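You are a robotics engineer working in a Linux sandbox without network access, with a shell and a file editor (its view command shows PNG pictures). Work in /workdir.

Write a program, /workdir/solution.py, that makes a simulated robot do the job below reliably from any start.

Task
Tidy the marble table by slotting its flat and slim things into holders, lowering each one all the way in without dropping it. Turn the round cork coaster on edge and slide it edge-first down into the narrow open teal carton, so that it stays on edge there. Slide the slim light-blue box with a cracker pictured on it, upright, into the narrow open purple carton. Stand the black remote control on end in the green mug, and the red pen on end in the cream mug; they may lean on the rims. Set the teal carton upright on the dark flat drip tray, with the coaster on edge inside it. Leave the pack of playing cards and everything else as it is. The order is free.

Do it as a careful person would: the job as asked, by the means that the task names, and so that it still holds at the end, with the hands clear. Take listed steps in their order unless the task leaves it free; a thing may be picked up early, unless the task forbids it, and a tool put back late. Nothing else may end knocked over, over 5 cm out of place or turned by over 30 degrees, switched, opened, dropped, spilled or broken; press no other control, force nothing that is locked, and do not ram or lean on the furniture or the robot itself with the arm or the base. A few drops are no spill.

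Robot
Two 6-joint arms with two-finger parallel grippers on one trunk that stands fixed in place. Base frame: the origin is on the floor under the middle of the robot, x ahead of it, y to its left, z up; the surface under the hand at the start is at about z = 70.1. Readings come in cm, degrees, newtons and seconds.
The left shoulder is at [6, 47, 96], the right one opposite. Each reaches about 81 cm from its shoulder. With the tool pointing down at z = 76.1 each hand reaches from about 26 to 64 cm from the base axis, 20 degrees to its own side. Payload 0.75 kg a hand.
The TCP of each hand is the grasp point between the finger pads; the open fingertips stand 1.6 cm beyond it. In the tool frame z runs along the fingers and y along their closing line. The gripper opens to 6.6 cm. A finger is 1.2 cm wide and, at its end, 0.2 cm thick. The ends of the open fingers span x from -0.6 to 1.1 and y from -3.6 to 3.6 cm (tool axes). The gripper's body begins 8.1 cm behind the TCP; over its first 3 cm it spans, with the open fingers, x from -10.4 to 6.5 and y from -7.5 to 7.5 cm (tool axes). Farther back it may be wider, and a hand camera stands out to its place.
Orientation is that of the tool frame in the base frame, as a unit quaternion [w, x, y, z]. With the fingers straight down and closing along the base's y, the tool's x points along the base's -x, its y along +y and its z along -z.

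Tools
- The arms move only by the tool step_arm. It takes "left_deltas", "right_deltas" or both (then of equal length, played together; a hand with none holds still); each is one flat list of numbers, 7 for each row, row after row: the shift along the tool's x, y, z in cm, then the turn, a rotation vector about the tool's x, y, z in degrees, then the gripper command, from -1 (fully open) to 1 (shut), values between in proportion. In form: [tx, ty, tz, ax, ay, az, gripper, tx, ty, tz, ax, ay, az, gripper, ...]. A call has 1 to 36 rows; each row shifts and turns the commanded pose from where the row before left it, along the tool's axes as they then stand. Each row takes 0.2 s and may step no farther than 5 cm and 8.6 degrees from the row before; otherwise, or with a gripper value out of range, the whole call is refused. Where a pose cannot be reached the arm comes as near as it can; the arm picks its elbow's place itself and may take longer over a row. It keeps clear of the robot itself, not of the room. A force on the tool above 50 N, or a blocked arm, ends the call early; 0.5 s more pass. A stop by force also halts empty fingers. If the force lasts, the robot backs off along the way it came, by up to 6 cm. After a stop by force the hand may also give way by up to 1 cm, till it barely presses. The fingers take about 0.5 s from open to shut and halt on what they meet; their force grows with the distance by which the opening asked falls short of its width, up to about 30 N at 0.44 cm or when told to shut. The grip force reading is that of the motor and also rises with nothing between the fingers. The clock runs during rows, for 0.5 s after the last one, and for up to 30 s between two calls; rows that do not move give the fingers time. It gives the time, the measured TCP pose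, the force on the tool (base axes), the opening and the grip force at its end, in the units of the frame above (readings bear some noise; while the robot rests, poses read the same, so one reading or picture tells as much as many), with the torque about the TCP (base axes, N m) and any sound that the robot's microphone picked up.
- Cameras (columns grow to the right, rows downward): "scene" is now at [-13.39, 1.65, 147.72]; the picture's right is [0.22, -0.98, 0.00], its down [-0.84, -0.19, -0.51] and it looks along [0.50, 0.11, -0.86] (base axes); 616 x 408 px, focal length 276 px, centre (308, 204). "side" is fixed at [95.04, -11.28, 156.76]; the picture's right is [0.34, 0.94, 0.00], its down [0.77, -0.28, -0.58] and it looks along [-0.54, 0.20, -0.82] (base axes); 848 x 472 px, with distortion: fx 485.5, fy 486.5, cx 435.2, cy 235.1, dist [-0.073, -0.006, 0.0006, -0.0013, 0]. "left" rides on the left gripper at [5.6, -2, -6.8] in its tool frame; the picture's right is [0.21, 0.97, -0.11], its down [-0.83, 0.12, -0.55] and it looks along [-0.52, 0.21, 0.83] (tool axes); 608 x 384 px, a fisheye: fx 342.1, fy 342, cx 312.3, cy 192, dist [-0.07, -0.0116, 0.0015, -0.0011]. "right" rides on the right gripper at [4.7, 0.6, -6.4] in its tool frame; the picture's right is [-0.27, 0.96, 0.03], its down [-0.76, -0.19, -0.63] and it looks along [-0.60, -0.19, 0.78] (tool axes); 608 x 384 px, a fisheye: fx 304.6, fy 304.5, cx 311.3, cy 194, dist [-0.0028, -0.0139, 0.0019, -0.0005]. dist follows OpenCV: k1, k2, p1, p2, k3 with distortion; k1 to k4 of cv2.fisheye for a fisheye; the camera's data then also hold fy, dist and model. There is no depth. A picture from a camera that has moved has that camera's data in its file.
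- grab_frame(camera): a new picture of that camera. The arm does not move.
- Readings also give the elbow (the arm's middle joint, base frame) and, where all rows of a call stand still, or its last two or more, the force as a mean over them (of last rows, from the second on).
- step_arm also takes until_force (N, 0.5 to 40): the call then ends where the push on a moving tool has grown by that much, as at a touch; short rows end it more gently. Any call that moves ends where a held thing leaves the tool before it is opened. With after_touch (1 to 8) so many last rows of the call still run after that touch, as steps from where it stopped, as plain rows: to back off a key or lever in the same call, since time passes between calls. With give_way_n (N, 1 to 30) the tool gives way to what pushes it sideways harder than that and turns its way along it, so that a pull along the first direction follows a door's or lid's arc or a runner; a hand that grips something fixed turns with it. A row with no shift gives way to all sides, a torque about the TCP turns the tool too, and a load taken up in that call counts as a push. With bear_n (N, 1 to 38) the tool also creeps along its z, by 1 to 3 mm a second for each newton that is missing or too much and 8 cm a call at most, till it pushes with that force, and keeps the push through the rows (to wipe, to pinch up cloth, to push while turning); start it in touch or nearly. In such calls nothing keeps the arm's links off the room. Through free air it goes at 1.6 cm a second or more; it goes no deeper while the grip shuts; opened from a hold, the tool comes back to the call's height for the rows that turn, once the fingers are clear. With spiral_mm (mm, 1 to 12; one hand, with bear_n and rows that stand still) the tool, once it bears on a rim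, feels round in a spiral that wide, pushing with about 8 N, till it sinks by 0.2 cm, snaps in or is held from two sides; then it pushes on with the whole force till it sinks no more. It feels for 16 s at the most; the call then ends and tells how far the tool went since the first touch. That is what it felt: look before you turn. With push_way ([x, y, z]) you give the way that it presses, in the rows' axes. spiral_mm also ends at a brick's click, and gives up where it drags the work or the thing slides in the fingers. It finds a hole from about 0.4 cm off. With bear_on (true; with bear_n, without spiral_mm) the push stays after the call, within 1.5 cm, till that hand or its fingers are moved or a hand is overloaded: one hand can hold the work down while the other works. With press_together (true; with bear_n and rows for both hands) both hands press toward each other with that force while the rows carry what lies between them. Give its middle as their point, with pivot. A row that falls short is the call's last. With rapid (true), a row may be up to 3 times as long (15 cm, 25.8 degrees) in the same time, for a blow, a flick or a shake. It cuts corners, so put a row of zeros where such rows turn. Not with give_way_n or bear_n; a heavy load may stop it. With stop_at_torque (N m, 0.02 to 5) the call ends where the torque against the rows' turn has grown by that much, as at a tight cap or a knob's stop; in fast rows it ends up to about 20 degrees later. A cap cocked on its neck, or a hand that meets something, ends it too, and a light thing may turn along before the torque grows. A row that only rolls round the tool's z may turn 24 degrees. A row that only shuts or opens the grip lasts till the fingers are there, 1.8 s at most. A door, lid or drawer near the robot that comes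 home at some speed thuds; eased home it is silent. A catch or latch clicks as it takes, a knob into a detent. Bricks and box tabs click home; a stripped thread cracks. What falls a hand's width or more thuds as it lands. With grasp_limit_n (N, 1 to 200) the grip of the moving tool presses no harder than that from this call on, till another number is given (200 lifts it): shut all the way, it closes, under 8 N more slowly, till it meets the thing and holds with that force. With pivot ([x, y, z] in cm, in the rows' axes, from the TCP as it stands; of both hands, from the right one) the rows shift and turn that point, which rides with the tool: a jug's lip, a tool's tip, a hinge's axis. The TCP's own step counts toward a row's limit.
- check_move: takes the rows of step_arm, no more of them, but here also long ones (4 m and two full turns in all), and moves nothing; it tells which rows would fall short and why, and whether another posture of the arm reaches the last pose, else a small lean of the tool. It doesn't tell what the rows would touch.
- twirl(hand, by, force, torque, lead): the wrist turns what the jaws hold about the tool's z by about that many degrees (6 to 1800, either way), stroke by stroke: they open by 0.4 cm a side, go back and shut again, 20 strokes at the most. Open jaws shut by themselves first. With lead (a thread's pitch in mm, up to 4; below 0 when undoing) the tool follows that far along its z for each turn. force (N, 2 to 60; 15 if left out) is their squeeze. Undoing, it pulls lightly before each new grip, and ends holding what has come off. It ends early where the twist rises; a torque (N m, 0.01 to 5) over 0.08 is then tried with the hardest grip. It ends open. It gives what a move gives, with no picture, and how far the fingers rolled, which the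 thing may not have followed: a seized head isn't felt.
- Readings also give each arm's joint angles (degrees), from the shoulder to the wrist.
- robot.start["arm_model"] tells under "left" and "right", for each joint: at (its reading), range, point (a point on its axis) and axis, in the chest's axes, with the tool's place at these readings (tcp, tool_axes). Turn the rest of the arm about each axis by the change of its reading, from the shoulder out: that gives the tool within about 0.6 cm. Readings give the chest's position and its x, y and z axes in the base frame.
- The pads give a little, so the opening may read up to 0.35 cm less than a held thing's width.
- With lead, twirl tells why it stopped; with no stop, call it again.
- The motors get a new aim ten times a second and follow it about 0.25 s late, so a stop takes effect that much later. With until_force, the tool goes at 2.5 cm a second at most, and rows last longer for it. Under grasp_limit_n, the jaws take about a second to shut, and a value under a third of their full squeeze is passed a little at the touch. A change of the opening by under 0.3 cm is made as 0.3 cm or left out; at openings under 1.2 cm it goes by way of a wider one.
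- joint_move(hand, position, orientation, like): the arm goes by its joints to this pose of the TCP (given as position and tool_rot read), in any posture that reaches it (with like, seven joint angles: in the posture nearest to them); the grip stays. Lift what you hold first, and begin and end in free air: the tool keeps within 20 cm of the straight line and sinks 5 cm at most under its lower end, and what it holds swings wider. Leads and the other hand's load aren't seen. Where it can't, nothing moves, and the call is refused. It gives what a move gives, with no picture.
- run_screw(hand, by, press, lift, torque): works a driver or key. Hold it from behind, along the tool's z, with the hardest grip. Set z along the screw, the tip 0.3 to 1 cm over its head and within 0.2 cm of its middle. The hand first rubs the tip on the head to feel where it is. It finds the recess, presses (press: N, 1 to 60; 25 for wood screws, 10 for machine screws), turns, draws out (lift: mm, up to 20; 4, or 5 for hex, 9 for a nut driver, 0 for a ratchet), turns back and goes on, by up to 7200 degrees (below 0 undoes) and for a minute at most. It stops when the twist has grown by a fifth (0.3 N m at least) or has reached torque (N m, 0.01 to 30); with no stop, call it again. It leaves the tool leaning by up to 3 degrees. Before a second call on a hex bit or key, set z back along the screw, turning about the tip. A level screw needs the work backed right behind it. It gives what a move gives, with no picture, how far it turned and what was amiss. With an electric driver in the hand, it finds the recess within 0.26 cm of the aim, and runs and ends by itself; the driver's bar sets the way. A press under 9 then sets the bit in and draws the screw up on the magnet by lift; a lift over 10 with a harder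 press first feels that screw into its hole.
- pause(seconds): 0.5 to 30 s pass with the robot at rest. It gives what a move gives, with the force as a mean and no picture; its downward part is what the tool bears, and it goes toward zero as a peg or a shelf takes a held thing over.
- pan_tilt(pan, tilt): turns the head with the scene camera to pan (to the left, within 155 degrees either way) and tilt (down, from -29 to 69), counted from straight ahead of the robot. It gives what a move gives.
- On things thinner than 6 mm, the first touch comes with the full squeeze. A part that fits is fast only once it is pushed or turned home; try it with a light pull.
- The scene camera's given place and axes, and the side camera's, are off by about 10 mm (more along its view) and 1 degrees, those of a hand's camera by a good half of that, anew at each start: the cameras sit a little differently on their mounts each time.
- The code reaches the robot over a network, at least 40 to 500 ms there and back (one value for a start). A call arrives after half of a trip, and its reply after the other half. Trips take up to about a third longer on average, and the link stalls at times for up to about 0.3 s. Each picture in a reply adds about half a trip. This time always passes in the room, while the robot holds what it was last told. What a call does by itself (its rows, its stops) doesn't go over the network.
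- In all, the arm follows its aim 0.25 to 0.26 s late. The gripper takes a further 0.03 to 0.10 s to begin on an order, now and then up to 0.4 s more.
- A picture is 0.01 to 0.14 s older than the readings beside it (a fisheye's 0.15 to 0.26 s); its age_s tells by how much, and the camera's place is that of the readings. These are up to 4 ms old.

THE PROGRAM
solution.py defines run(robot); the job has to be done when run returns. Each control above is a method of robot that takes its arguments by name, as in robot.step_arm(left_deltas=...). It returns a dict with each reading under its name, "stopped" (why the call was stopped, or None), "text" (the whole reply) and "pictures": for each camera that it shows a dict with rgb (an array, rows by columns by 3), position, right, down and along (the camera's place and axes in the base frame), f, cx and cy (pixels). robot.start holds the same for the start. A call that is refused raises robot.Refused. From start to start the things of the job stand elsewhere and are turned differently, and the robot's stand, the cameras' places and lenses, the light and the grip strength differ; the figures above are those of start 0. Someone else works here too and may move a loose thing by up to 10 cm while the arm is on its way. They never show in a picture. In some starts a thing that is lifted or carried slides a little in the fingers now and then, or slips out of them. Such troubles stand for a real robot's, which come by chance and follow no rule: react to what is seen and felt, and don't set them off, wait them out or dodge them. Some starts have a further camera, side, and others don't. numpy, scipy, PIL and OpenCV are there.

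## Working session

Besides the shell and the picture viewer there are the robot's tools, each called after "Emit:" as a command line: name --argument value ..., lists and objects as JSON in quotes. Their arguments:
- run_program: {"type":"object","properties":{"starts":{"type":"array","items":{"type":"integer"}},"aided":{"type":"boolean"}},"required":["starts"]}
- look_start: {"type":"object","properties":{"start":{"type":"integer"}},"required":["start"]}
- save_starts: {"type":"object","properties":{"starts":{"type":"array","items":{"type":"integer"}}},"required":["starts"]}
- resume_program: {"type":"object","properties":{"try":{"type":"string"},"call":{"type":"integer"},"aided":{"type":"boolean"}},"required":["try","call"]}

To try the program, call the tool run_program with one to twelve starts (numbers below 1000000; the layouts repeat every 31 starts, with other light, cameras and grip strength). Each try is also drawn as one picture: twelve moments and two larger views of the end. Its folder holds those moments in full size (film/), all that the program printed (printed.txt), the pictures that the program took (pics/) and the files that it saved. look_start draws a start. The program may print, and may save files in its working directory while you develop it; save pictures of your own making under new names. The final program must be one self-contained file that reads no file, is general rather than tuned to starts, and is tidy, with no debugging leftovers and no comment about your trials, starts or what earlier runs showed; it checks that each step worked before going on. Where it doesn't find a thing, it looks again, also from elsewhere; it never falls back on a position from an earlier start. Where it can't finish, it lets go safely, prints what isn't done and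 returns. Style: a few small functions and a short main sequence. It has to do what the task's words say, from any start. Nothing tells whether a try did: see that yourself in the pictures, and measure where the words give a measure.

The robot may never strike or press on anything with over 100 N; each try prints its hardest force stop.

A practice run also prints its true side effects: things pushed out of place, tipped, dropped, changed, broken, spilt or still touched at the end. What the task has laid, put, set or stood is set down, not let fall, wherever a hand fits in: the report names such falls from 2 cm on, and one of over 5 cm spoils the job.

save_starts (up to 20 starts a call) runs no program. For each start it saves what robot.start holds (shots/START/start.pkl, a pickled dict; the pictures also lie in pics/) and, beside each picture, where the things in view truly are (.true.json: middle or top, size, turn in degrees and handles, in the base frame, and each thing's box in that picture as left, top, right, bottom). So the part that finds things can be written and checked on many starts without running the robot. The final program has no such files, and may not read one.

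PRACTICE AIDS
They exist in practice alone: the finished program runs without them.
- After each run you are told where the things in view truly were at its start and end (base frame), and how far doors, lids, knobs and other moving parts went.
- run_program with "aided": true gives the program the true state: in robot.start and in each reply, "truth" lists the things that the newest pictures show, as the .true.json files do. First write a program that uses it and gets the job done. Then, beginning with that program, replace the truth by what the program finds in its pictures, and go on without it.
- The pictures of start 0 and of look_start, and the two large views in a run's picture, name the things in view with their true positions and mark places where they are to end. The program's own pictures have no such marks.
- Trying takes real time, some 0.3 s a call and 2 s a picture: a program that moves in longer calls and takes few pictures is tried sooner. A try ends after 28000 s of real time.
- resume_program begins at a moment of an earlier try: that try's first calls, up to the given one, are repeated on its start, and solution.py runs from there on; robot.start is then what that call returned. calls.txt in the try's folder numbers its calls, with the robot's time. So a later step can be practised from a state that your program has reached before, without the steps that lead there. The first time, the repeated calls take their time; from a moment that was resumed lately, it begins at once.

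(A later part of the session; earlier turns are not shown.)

View /workdir/out/side0.png

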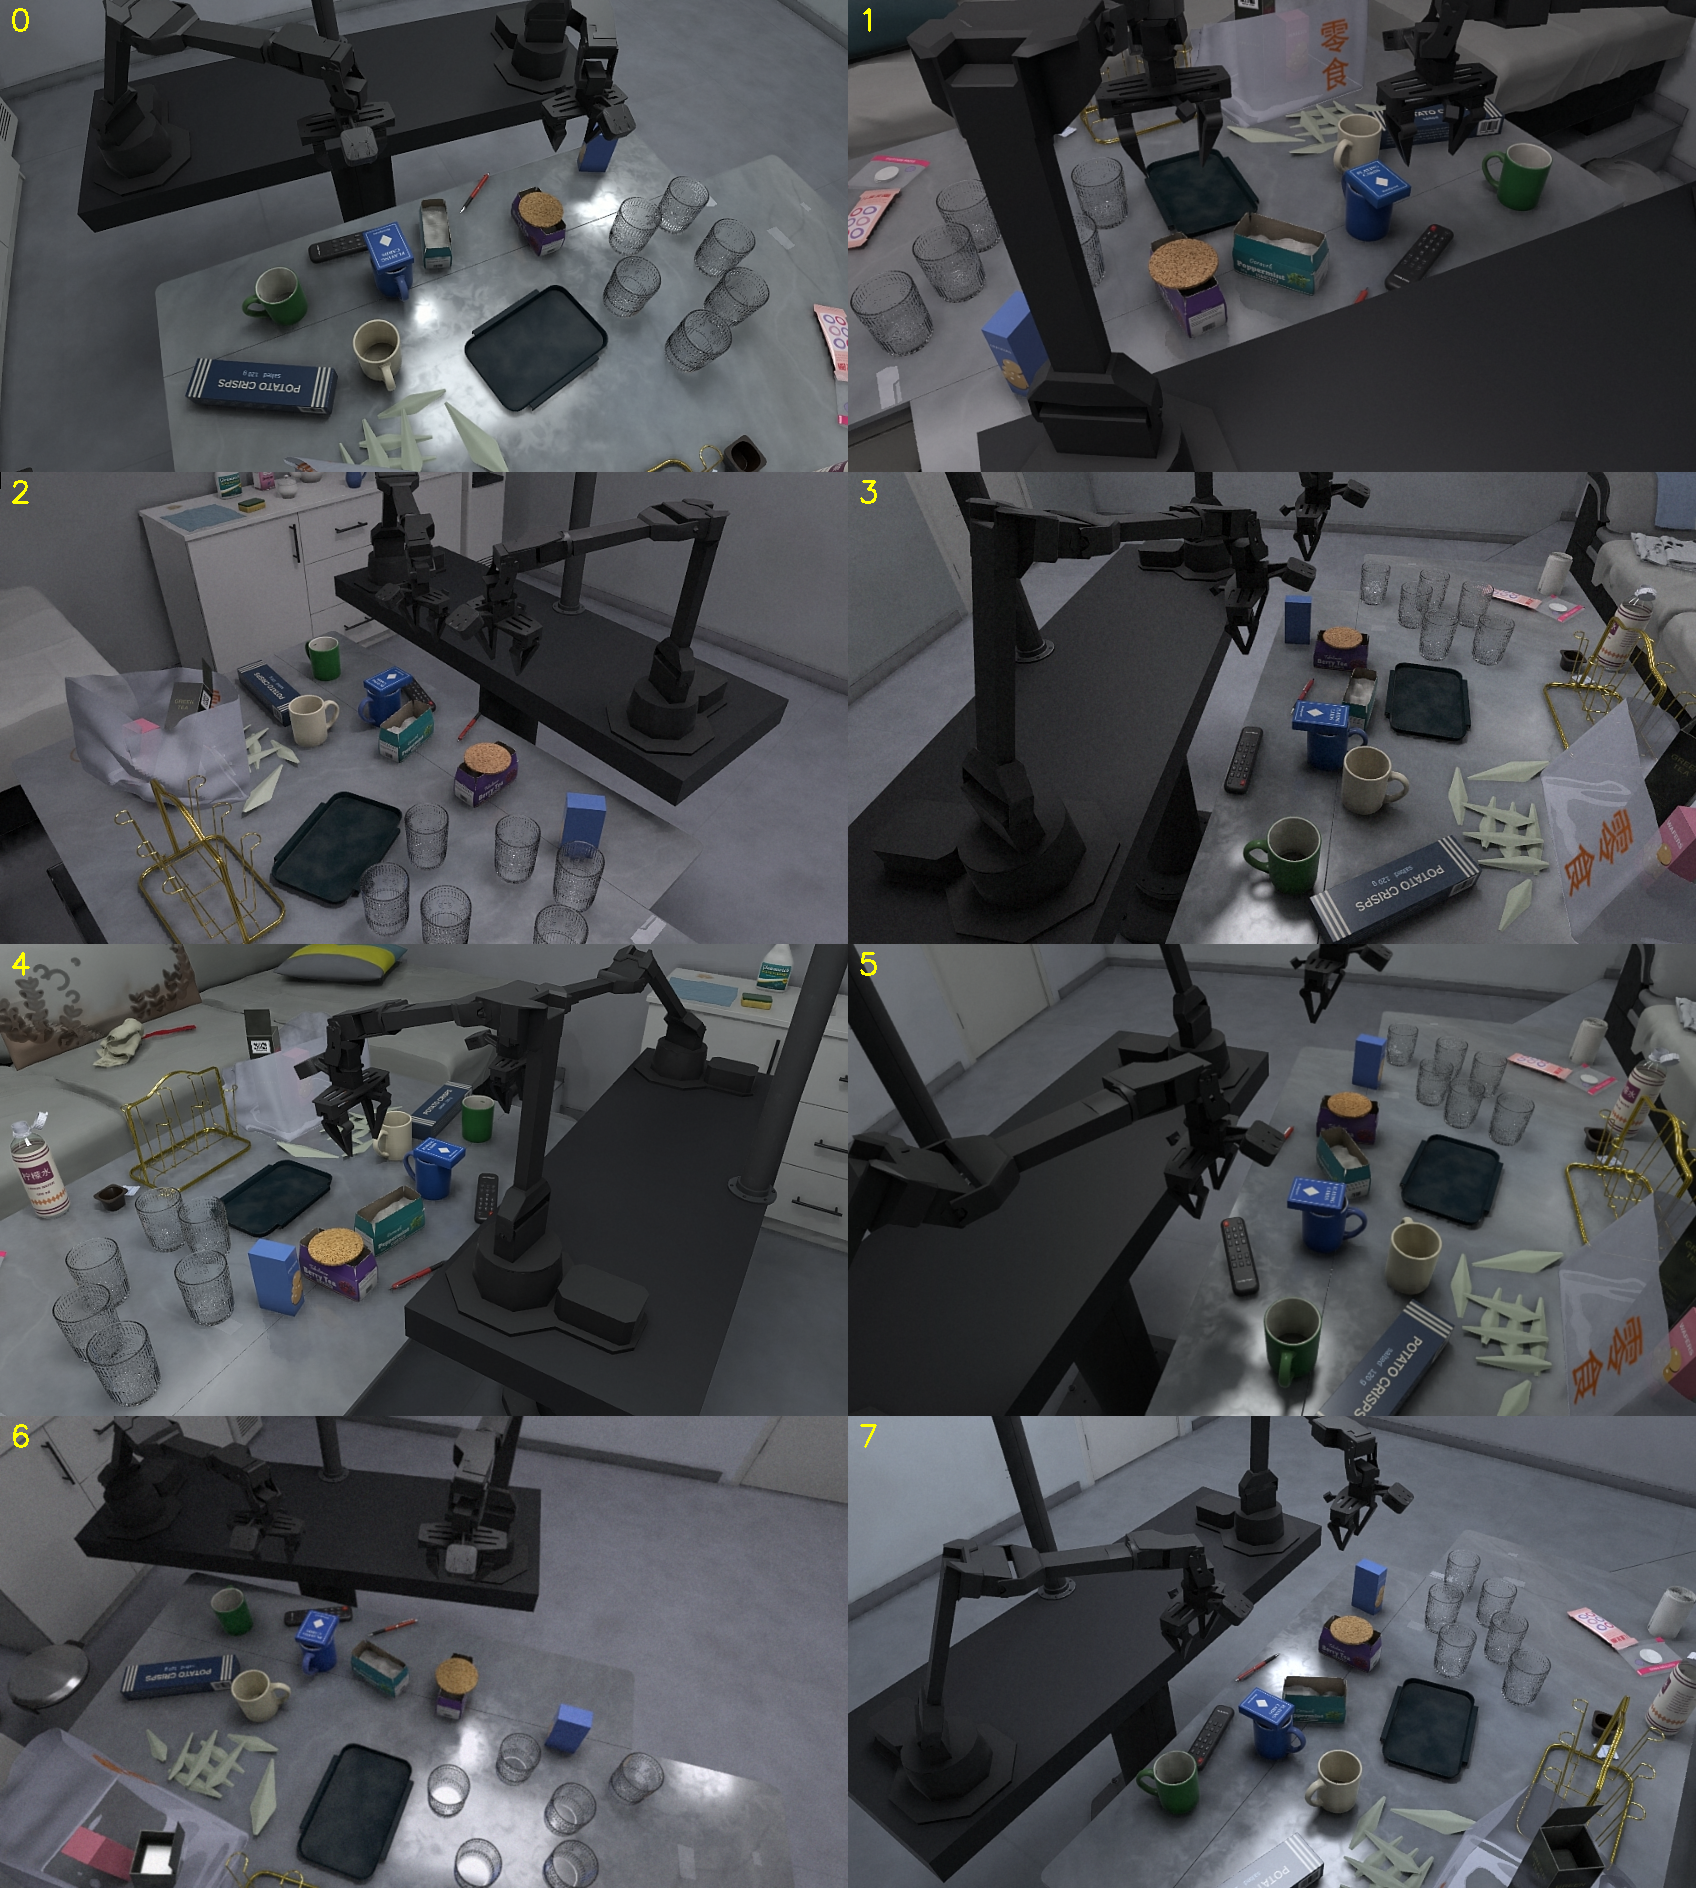

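```bash
cd /workdir; cat > dev/summ.py <<'E'
import pickle,json,glob,sys
def truth(s):
    T={}
    for f in glob.glob(f'shots/{s}/pics/*.true.json'):
        for t in json.load(open(f))['things']:
            T[(t['name'],tuple(t.get('centre',t.get('top',[0]))))]=t
    return T
if __name__=='__main__':
  names=set()
  for s in range(40): names|={k[0] for k in truth(s)}
  print(names)
  for n in ['berry tea box','peppermint tea box','cracker box','drip tray','pen','remote control']:
    print(n)
    for s in range(33):
        for k,t in truth(s).items():
            if k[0]==n: print('  ',s,t['centre'],t['size'],t['yaw'],t['tilt'] or '',end=';')
    print()
E
python3 dev/summ.py
```

```text
{'embossed glass', 'tea carton', 'cracker box', 'mug', 'peppermint tea box', 'drip tray', 'pack of cards', 'folded paper', 'remote control', 'pen', 'coaster', 'crisp box', 'berry tea box'}
berry tea box
   0 [43.4, 30.2, 73.8] [13.0, 6.2, 7.3] 4.0 ;   1 [38.7, 31.7, 74.1] [14.0, 6.6, 7.8] 7.0 ;   2 [35.9, 28.1, 73.7] [13.5, 6.3, 7.5] 4.0 ;   3 [44.1, 22.9, 73.6] [13.2, 6.2, 7.4] -3.0 ;   4 [38.6, 51.7, 75.2] [13.7, 6.5, 7.6] 1.0 ;   5 [40.1, 50.4, 75.1] [13.6, 6.4, 7.6] 6.0 ;   6 [40.8, 43.8, 75.0] [13.0, 6.1, 7.3] -7.0 ;   7 [43.6, 30.3, 75.3] [13.8, 6.5, 7.7] 1.0 ;   8 [33.6, 24.8, 74.9] [13.3, 6.3, 7.4] 6.0 ;   9 [41.6, 23.8, 73.2] [13.3, 6.2, 7.4] 0.0 ;   10 [43.0, 29.6, 73.3] [13.5, 6.4, 7.5] 4.0 ;   11 [36.8, 26.0, 74.4] [13.0, 6.1, 7.3] -1.0 ;   12 [36.3, 17.8, 74.2] [13.6, 6.4, 7.6] 6.0 ;   13 [37.7, -11.5, 74.7] [13.0, 6.1, 7.2] -6.0 ;   14 [36.0, 40.1, 75.1] [13.2, 6.2, 7.3] 0.0 ;   15 [40.1, 34.7, 74.1] [13.4, 6.3, 7.5] 3.0 ;   16 [41.5, 28.1, 75.2] [13.6, 6.4, 7.6] -5.0 ;   17 [40.4, 23.8, 74.4] [13.0, 6.1, 7.3] 7.0 ;   18 [41.6, 27.9, 74.4] [13.4, 6.3, 7.5] -4.0 ;   19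 [38.1, 25.3, 75.2] [13.8, 6.5, 7.7] 5.0 ;   20 [42.0, 27.9, 73.9] [13.9, 6.6, 7.8] 6.0 ;   21 [41.9, 20.0, 73.6] [13.7, 6.5, 7.7] -3.0 ;   22 [40.6, 23.7, 74.2] [13.4, 6.3, 7.5] 3.0 ;   23 [39.5, 25.9, 74.6] [13.9, 6.6, 7.8] -1.0 ;   24 [43.6, 27.7, 75.2] [13.6, 6.4, 7.6] -7.0 ;   25 [43.8, 27.4, 75.0] [13.4, 6.3, 7.5] -1.0 ;   26 [41.5, -11.1, 74.2] [13.3, 6.3, 7.4] -2.0 ;   27 [44.8, 22.2, 74.2] [13.6, 6.4, 7.6] -1.0 ;   28 [44.2, 21.1, 74.8] [13.4, 6.3, 7.5] 3.0 ;   29 [37.6, 23.2, 75.1] [13.1, 6.2, 7.3] 0.0 ;   30 [43.6, 4.3, 74.0] [14.0, 6.6, 7.8] -5.0 ;   31 [43.4, 30.2, 73.8] [13.0, 6.2, 7.3] 4.0 ;   32 [38.7, 31.7, 74.1] [14.0, 6.6, 7.8] 7.0 ;
peppermint tea box
   0 [39.2, 8.2, 73.8] [13.0, 6.2, 7.3] 166.0 ;   1 [39.0, 16.5, 74.1] [14.0, 6.6, 7.8] -138.0 ;   2 [40.0, 6.0, 73.7] [13.5, 6.3, 7.5] 16.0 ;   3 [48.4, 4.5, 73.6] [13.2, 6.2, 7.4] 79.0 ;   4 [38.3, 36.2, 75.2] [13.7, 6.5, 7.6] -102.0 ;   5 [42.6, 35.3, 75.1] [13.6, 6.4, 7.6] -52.0 ;   6 [39.0, 26.0, 75.0] [13.0, 6.1, 7.3] 63.0 ;   7 [45.9, 10.0, 75.3] [13.8, 6.5, 7.7] -149.0 ;   8 [39.8, 6.4, 74.9] [13.3, 6.3, 7.4] 82.0 ;   9 [47.0, 9.4, 73.2] [13.3, 6.2, 7.4] -85.0 ;   10 [44.8, 8.8, 73.3] [13.5, 6.4, 7.5] -167.0 ;   11 [40.1, 5.1, 74.4] [13.0, 6.1, 7.3] 103.0 ;   12 [36.4, 2.0, 74.2] [13.6, 6.4, 7.6] -53.0 ;   13 [34.3, -24.8, 74.7] [13.0, 6.1, 7.2] 173.0 ;   14 [34.3, 27.5, 75.1] [13.2, 6.2, 7.3] -26.0 ;   15 [44.1, 18.5, 74.1] [13.4, 6.3, 7.5] 89.0 ;   16 [42.7, 15.1, 75.2] [13.6, 6.4, 7.6] -19.0 ;   17 [45.6, 9.3, 74.4] [13.0, 6.1, 7.3] 116.0 ;   18 [33.1, 8.0, 74.4] [13.4, 6.3, 7.5] -2.0 ;   19 [44.3, 7.0, 75.2] [13.8, 6.5, 7.7] 168.0 ;   20 [48.2, 11.9, 73.9] [13.9, 6.6, 7.8] -30.0 ;   21 [40.2, 5.5, 73.6] [13.7, 6.5, 7.7] 93.0 ;   22 [39.0, 6.1, 74.2] [13.4, 6.3, 7.5] -78.0 ;   23 [37.7, 10.8,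 74.6] [13.9, 6.6, 7.8] 64.0 ;   24 [33.4, 15.1, 75.2] [13.6, 6.4, 7.6] -92.0 ;   25 [44.9, 11.1, 75.0] [13.4, 6.3, 7.5] -113.0 ;   26 [42.1, -26.9, 74.2] [13.3, 6.3, 7.4] -73.0 ;   27 [47.2, 8.6, 74.2] [13.6, 6.4, 7.6] 76.0 ;   28 [35.6, 7.1, 74.8] [13.4, 6.3, 7.5] -89.0 ;   29 [39.8, 7.2, 75.1] [13.1, 6.2, 7.3] 41.0 ;   30 [40.5, -10.3, 74.0] [14.0, 6.6, 7.8] -115.0 ;   31 [39.2, 8.2, 73.8] [13.0, 6.2, 7.3] 166.0 ;   32 [39.0, 16.5, 74.1] [14.0, 6.6, 7.8] -138.0 ;
cracker box
   0 [30.3, 51.9, 76.2] [3.7, 6.5, 12.1] 158.0 ;   1 [33.8, 55.0, 76.7] [4.0, 7.0, 13.0] -134.0 ;   2 [34.5, 51.8, 76.2] [3.8, 6.7, 12.5] -137.0 ;   3 [32.4, 32.3, 76.1] [3.8, 6.6, 12.3] -88.0 ;   4 [42.9, 62.2, 77.7] [3.9, 6.8, 12.7] -74.0 ;   5 [40.0, 73.6, 77.7] [3.9, 6.8, 12.7] 82.0 ;   6 [49.2, 68.1, 77.4] [3.7, 6.5, 12.1] 171.0 ;   7 [38.4, 49.3, 77.8] [3.9, 6.9, 12.8] -96.0 ;   8 [22.8, 37.5, 77.4] [3.8, 6.7, 12.4] 177.0 ;   9 [38.8, 39.4, 75.7] [3.8, 6.6, 12.3] -135.0 ;   10 [41.3, 57.7, 75.8] [3.9, 6.7, 12.5] -166.0 ;   11 [39.6, 48.6, 76.8] [3.7, 6.5, 12.1] 42.0 ;   12 [28.4, 34.7, 76.7] [3.9, 6.8, 12.6] -165.0 ;   13 [37.4, 4.8, 77.1] [3.7, 6.5, 12.1] 113.0 ;   14 [27.1, 55.9, 77.5] [3.8, 6.6, 12.2] 97.0 ;   15 [29.1, 47.1, 76.6] [3.8, 6.7, 12.5] 122.0 ;   16 [45.7, 38.8, 77.7] [3.9, 6.8, 12.7] 172.0 ;   17 [30.9, 40.4, 76.9] [3.7, 6.5, 12.1] 167.0 ;   18 [39.8, 53.4, 76.9] [3.8, 6.7, 12.4] -88.0 ;   19 [25.8, 40.0, 77.7] [3.9, 6.9, 12.8] 162.0 ;   20 [38.5, 47.3, 76.5] [4.0, 7.0, 12.9] 96.0 ;   21 [34.7, 44.3, 76.2] [3.9, 6.9, 12.8] -38.0 ;   22 [42.6, 34.3, 76.7] [3.8, 6.7, 12.5] 162.0 ;   23 [37.8, 37.1, 77.2] [4.0, 7.0, 12.9] 12.0 ;   24 [32.2, 49.3, 77.8] [3.9, 6.8, 12.7] 16.0 ;   25 [46.2, 39.7, 77.5] [3.8, 6.7, 12.4] 81.0 ;   26 [31.2, 8.9, 76.7] [3.8, 6.7, 12.4] -126.0 ;   27 [46.1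, 41.9, 76.8] [3.9, 6.8, 12.6] -36.0 ;   28 [41.6, 34.5, 77.3] [3.8, 6.7, 12.5] 149.0 ;   29 [25.9, 42.5, 77.5] [3.7, 6.5, 12.1] 48.0 ;   30 [48.3, 31.6, 76.6] [4.0, 7.0, 13.0] 151.0 ;   31 [30.3, 51.9, 76.2] [3.7, 6.5, 12.1] 158.0 ;   32 [33.8, 55.0, 76.7] [4.0, 7.0, 13.0] -134.0 ;
drip tray
   0 [67.9, 18.5, 70.9] [24.9, 17.9, 1.5] -75.0 ;   1 [63.6, 21.8, 70.9] [23.1, 16.8, 1.5] -179.0 ;   2 [68.6, 23.1, 70.8] [24.9, 17.9, 1.5] 27.0 ;   3 [64.0, 10.2, 70.7] [24.9, 17.9, 1.5] 84.0 ;   4 [66.9, 40.1, 72.1] [24.9, 17.9, 1.5] -87.0 ;   5 [64.5, 41.8, 72.1] [24.9, 17.9, 1.5] 81.0 ;   6 [70.6, 28.0, 72.1] [24.9, 17.9, 1.5] 170.0 ;   7 [68.7, 19.8, 72.2] [24.9, 17.9, 1.5] 103.0 ;   8 [60.3, 21.0, 72.0] [24.9, 17.9, 1.5] 27.0 ;   9 [60.7, 10.3, 70.3] [24.9, 17.9, 1.5] -87.0 ;   10 [63.5, 19.0, 70.3] [24.9, 17.9, 1.5] -83.0 ;   11 [62.2, 13.2, 71.5] [24.9, 17.9, 1.5] 12.0 ;   12 [64.2, 14.5, 71.2] [24.9, 17.9, 1.5] 177.0 ;   13 [62.2, -26.6, 71.8] [24.9, 17.9, 1.5] 155.0 ;   14 [65.7, 31.7, 72.2] [24.9, 17.9, 1.5] 14.0 ;   15 [67.9, 23.7, 71.1] [24.0, 16.9, 1.4] 8.0 ;   16 [65.6, 13.7, 72.2] [24.9, 17.9, 1.5] -101.0 ;   17 [64.1, 15.9, 71.6] [24.9, 17.9, 1.5] -156.0 ;   18 [65.3, 14.6, 71.4] [24.9, 17.9, 1.5] 82.0 ;   19 [67.5, 15.8, 72.1] [24.9, 17.9, 1.5] 111.0 ;   20 [67.4, 18.8, 70.8] [24.9, 17.9, 1.5] -83.0 ;   21 [59.6, 6.7, 70.6] [24.9, 17.9, 1.5] -85.0 ;   22 [64.9, 12.6, 71.2] [24.9, 17.9, 1.5] -146.0 ;   23 [63.8, 11.8, 71.5] [24.9, 17.9, 1.5] -171.0 ;   24 [65.7, 12.2, 72.2] [24.9, 17.9, 1.5] 82.0 ;   25 [65.4, 16.2, 72.0] [24.9, 17.9, 1.5] 80.0 ;   26 [67.9, -23.1, 71.3] [24.9, 17.9, 1.5] -178.0 ;   27 [63.1, 9.4, 71.2] [24.9, 17.9, 1.5] -94.0 ;   28 [63.8, 10.6, 71.8] [24.9, 17.9, 1.5] -89.0 ;   29 [59.9, 10.4, 72.2] [24.9, 17.9, 1.5] -88.0 ;   30 [66.3, -13.6, 70.8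] [24.6, 17.7, 1.4] -1.0 ;   31 [67.9, 18.5, 70.9] [24.9, 17.9, 1.5] -75.0 ;   32 [63.6, 21.8, 70.9] [23.1, 16.8, 1.5] -179.0 ;
pen
   0 [29.0, 21.5, 70.6] [14.2, 1.2, 1.0] -50.0 ;   1 [25.6, 11.8, 70.7] [14.2, 1.2, 1.0] 126.0 ;   2 [24.1, 10.4, 70.5] [14.2, 1.2, 1.0] -156.0 ;   3 [35.9, 8.3, 70.5] [14.2, 1.2, 1.0] -106.0 ;   4 [26.5, 42.7, 71.9] [14.2, 1.2, 1.0] -112.0 ;   5 [27.0, 41.7, 71.8] [14.2, 1.2, 1.0] -96.0 ;   6 [24.2, 25.9, 71.9] [14.2, 1.2, 1.0] -59.0 ;   7 [28.2, 14.6, 71.9] [14.2, 1.2, 1.0] 76.0 ;   8 [28.0, 5.0, 71.7] [14.2, 1.2, 1.0] -143.0 ;   9 [28.3, 15.6, 70.0] [14.2, 1.2, 1.0] -78.0 ;   10 [30.3, 10.0, 70.0] [14.2, 1.2, 1.0] 99.0 ;   11 [24.8, 12.9, 71.3] [14.2, 1.2, 1.0] -153.0 ;   12 [24.3, -2.3, 70.9] [14.2, 1.2, 1.0] 97.0 ;   13 [26.5, -34.9, 71.5] [14.2, 1.2, 1.0] -10.0 ;   14 [29.4, 6.4, 71.9] [14.2, 1.2, 1.0] 83.0 ;   15 [28.7, 15.8, 70.8] [14.2, 1.2, 1.0] 76.0 ;   16 [32.5, 4.7, 71.9] [14.2, 1.2, 1.0] 160.0 ;   17 [29.1, 5.6, 71.3] [14.2, 1.2, 1.0] 106.0 ;   18 [31.4, 18.9, 71.2] [14.2, 1.2, 1.0] -39.0 ;   19 [35.3, 15.8, 71.8] [14.2, 1.2, 1.0] -156.0 ;   20 [32.9, 3.9, 70.5] [14.2, 1.2, 1.0] -156.0 ;   21 [30.7, -4.4, 70.3] [14.2, 1.2, 1.0] 167.0 ;   22 [29.8, 15.1, 70.9] [14.2, 1.2, 1.0] -73.0 ;   23 [24.9, 11.5, 71.3] [14.2, 1.2, 1.0] 70.0 ;   24 [39.4, 3.5, 71.9] [14.2, 1.2, 1.0] 2.0 ;   25 [27.2, 17.1, 71.7] [14.2, 1.2, 1.0] 104.0 ;   26 [30.1, -28.7, 71.0] [14.2, 1.2, 1.0] 42.0 ;   27 [35.3, 8.0, 70.9] [14.2, 1.2, 1.0] 118.0 ;   28 [28.4, -0.8, 71.6] [14.2, 1.2, 1.0] -94.0 ;   29 [27.6, 2.5, 71.9] [14.2, 1.2, 1.0] 67.0 ;   30 [28.7, -14.4, 70.6] [14.2, 1.2, 1.0] -79.0 ;   31 [29.0, 21.5, 70.6] [14.2, 1.2, 1.0] -50.0 ;   32 [25.6, 11.8, 70.7] [14.2, 1.2, 1.0] 126.0 ;
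remote control
   0 [34.2, -9.4, 71.0] [4.6, 17.5, 1.7] -1.0 ;   1 [31.5, -4.7, 71.1] [4.6, 17.5, 1.7] -150.0 ;   2 [26.4, -8.4, 70.9] [4.6, 17.5, 1.7] -14.0 ;   3 [26.8, -12.9, 70.8] [4.6, 17.5, 1.7] 178.0 ;   4 [27.8, 15.4, 72.2] [4.6, 17.5, 1.7] 26.0 ;   5 [30.4, 8.6, 72.2] [4.6, 17.5, 1.7] 31.0 ;   6 [24.0, 6.5, 72.2] [4.6, 17.5, 1.7] 16.0 ;   7 [32.0, -8.5, 72.3] [4.6, 17.5, 1.7] -167.0 ;   8 [22.7, -15.4, 72.1] [4.6, 17.5, 1.7] -179.0 ;   9 [31.7, -11.7, 70.4] [4.6, 17.5, 1.7] -170.0 ;   10 [33.5, -10.1, 70.4] [4.6, 17.5, 1.7] 14.0 ;   11 [22.4, -3.9, 71.6] [4.6, 17.5, 1.7] -178.0 ;   12 [25.7, -22.4, 71.3] [4.6, 17.5, 1.7] -178.0 ;   13 [31.2, -55.5, 71.9] [4.6, 17.5, 1.7] 78.0 ;   14 [23.4, -2.3, 72.3] [4.6, 17.5, 1.7] -171.0 ;   15 [28.7, -3.4, 71.2] [4.6, 17.5, 1.7] -157.0 ;   16 [25.2, -8.6, 72.3] [4.6, 17.5, 1.7] -158.0 ;   17 [30.3, -12.7, 71.7] [4.6, 17.5, 1.7] -175.0 ;   18 [25.4, -12.0, 71.5] [4.6, 17.5, 1.7] -5.0 ;   19 [26.2, -3.2, 72.2] [4.6, 17.5, 1.7] 179.0 ;   20 [33.9, -13.3, 70.9] [4.6, 17.5, 1.7] 13.0 ;   21 [27.6, -17.2, 70.7] [4.6, 17.5, 1.7] -1.0 ;   22 [27.3, -14.6, 71.3] [4.6, 17.5, 1.7] 175.0 ;   23 [22.8, -10.0, 71.6] [4.6, 17.5, 1.7] -7.0 ;   24 [24.8, -5.6, 72.3] [4.6, 17.5, 1.7] 174.0 ;   25 [28.7, -8.3, 72.1] [4.6, 17.5, 1.7] 2.0 ;   26 [28.2, -46.7, 71.4] [4.6, 17.5, 1.7] -179.0 ;   27 [31.8, -16.2, 71.3] [4.6, 17.5, 1.7] -7.0 ;   28 [33.8, -18.7, 71.9] [4.6, 17.5, 1.7] -173.0 ;   29 [33.4, -23.8, 72.3] [4.6, 17.5, 1.7] -63.0 ;   30 [35.7, -41.7, 70.9] [4.6, 17.5, 1.7] 131.0 ;   31 [34.2, -9.4, 71.0] [4.6, 17.5, 1.7] -1.0 ;   32 [31.5, -4.7, 71.1] [4.6, 17.5, 1.7] -150.0 ;
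```

```bash
cd /workdir; cat > dev/plan.py <<'E'
import sys; sys.path.insert(0,'dev')
from summ import truth
import cv2,numpy as np
tiles=[]
col={'berry tea box':(160,0,130),'peppermint tea box':(140,140,0),'cracker box':(255,140,80),'drip tray':(40,40,40),'pen':(0,0,255),'remote control':(0,0,0),'mug':(0,160,0),'coaster':(60,130,200),'pack of cards':(255,0,0)}
for s in range(32):
    im=np.full((180,360,3),255,np.uint8)
    P=lambda x,y:(int(200-y*2.3),int(205-x*2.3))
    for k,t in truth(s).items():
        if 'size' not in t: 
            print(s,t); continue
        c=t.get('centre',t.get('top'));a=np.radians(t['yaw']);R=np.array([[np.cos(a),-np.sin(a)],[np.sin(a),np.cos(a)]])
        pts=[P(*(np.array(c[:2])+R@(np.array(t['size'][:2])/2*q))) for q in [(1,1),(1,-1),(-1,-1),(-1,1)]]
        if k[0] in('embossed glass','coaster'): cv2.circle(im,P(*c[:2]),int(t['size'][0]/2*2.3),col.get(k[0],(170,170,170)),1)
        else: cv2.polylines(im,[np.array(pts)],True,col.get(k[0],(170,170,170)),1)
    for y in(47,0,-47): cv2.circle(im,P(13,y),3,(0,0,0),-1)
    cv2.putText(im,str(s),(5,20),0,.6,(0,0,0),1); cv2.rectangle(im,(0,0),(359,179),(0,0,0))
    tiles.append(im)
cv2.imwrite('out/plan.png',np.vstack([np.hstack(tiles[i:i+4]) for i in range(0,32,4)]))
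E
python3 dev/plan.py | head
```

```text
6 {'name': 'folded paper', 'centre': [60.7, 2.4, 71.9], 'corners': [[60.1, -3.9, 71.4], [62.0, 8.6, 72.7], [61.5, 8.7, 72.7], [59.4, -3.8, 71.4]], 'top_z': 72.8, 'own_corners': [[61.5, 8.7, 72.7], [59.4, -3.8, 71.4], [60.1, -3.9, 71.4], [62.0, 8.6, 72.7]], 'lies_open': 1.0, 'box': [8, 138, 49, 171]}
30 {'name': 'folded paper', 'centre': [64.6, -36.6, 70.6], 'corners': [[64.1, -42.9, 70.1], [65.8, -30.4, 71.4], [65.2, -30.3, 71.4], [63.4, -42.8, 70.1]], 'top_z': 71.5, 'own_corners': [[65.2, -30.3, 71.4], [63.4, -42.8, 70.1], [64.1, -42.9, 70.1], [65.8, -30.4, 71.4]], 'lies_open': 1.0}
```

View /workdir/out/plan.png

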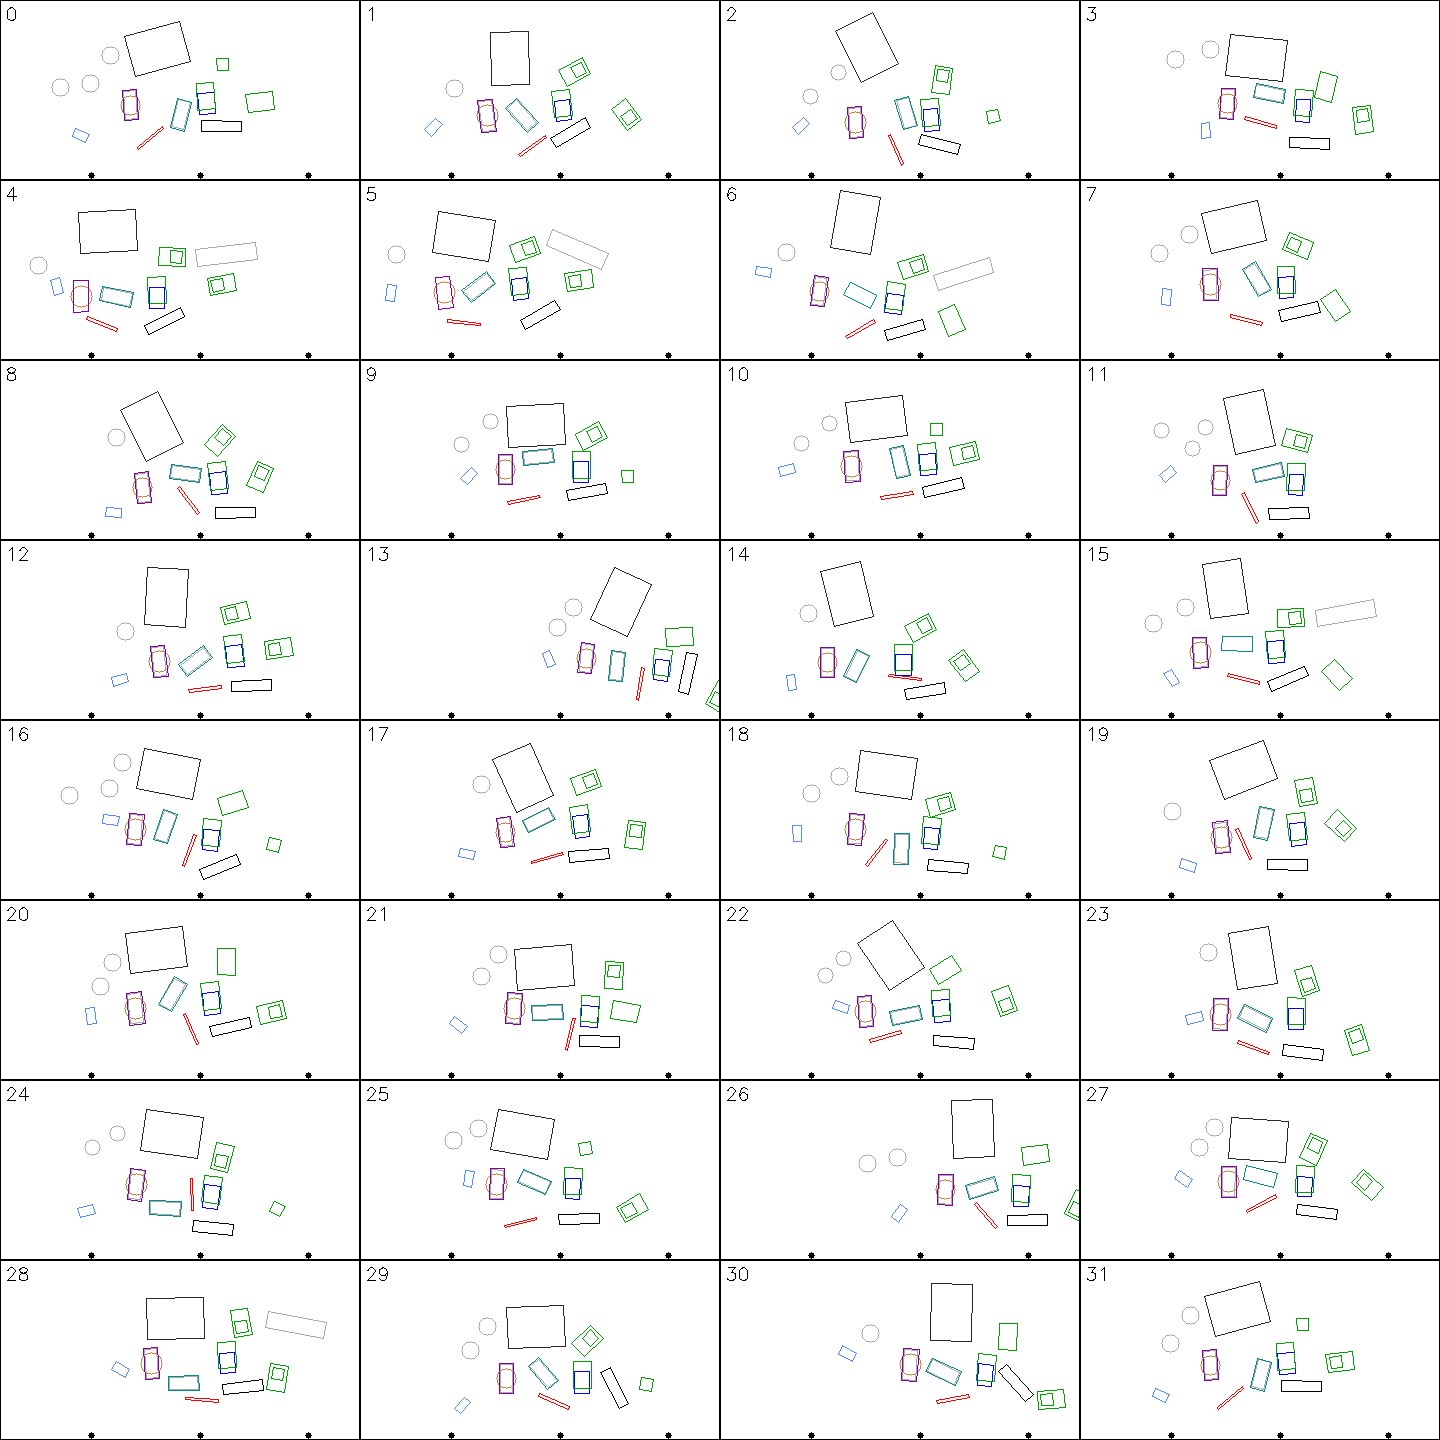

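```bash
cd /workdir; python3 -c "
import cv2,numpy as np
def c(s,cam,x,y,w=200,h=140): 
    return cv2.resize(cv2.imread(f'shots/{s}/pics/000_{cam}.png')[y:y+h,x:x+w],(800,560),interpolation=cv2.INTER_CUBIC)
cv2.imwrite('out/a.png',np.vstack([np.hstack([c(1,'side',290,205),c(4,'side',235,225)]),np.hstack([c(2,'side',350,200),c(5,'side',400,120)])]))
ims=[cv2.imread(f'shots/{s}/pics/000_{c}.png') for s in (1,2,3) for c in ('left','right')]
cv2.imwrite('out/b.png',np.vstack([np.hstack(ims[i:i+2]) for i in range(0,6,2)]))
"
```

```text
(no output)
```

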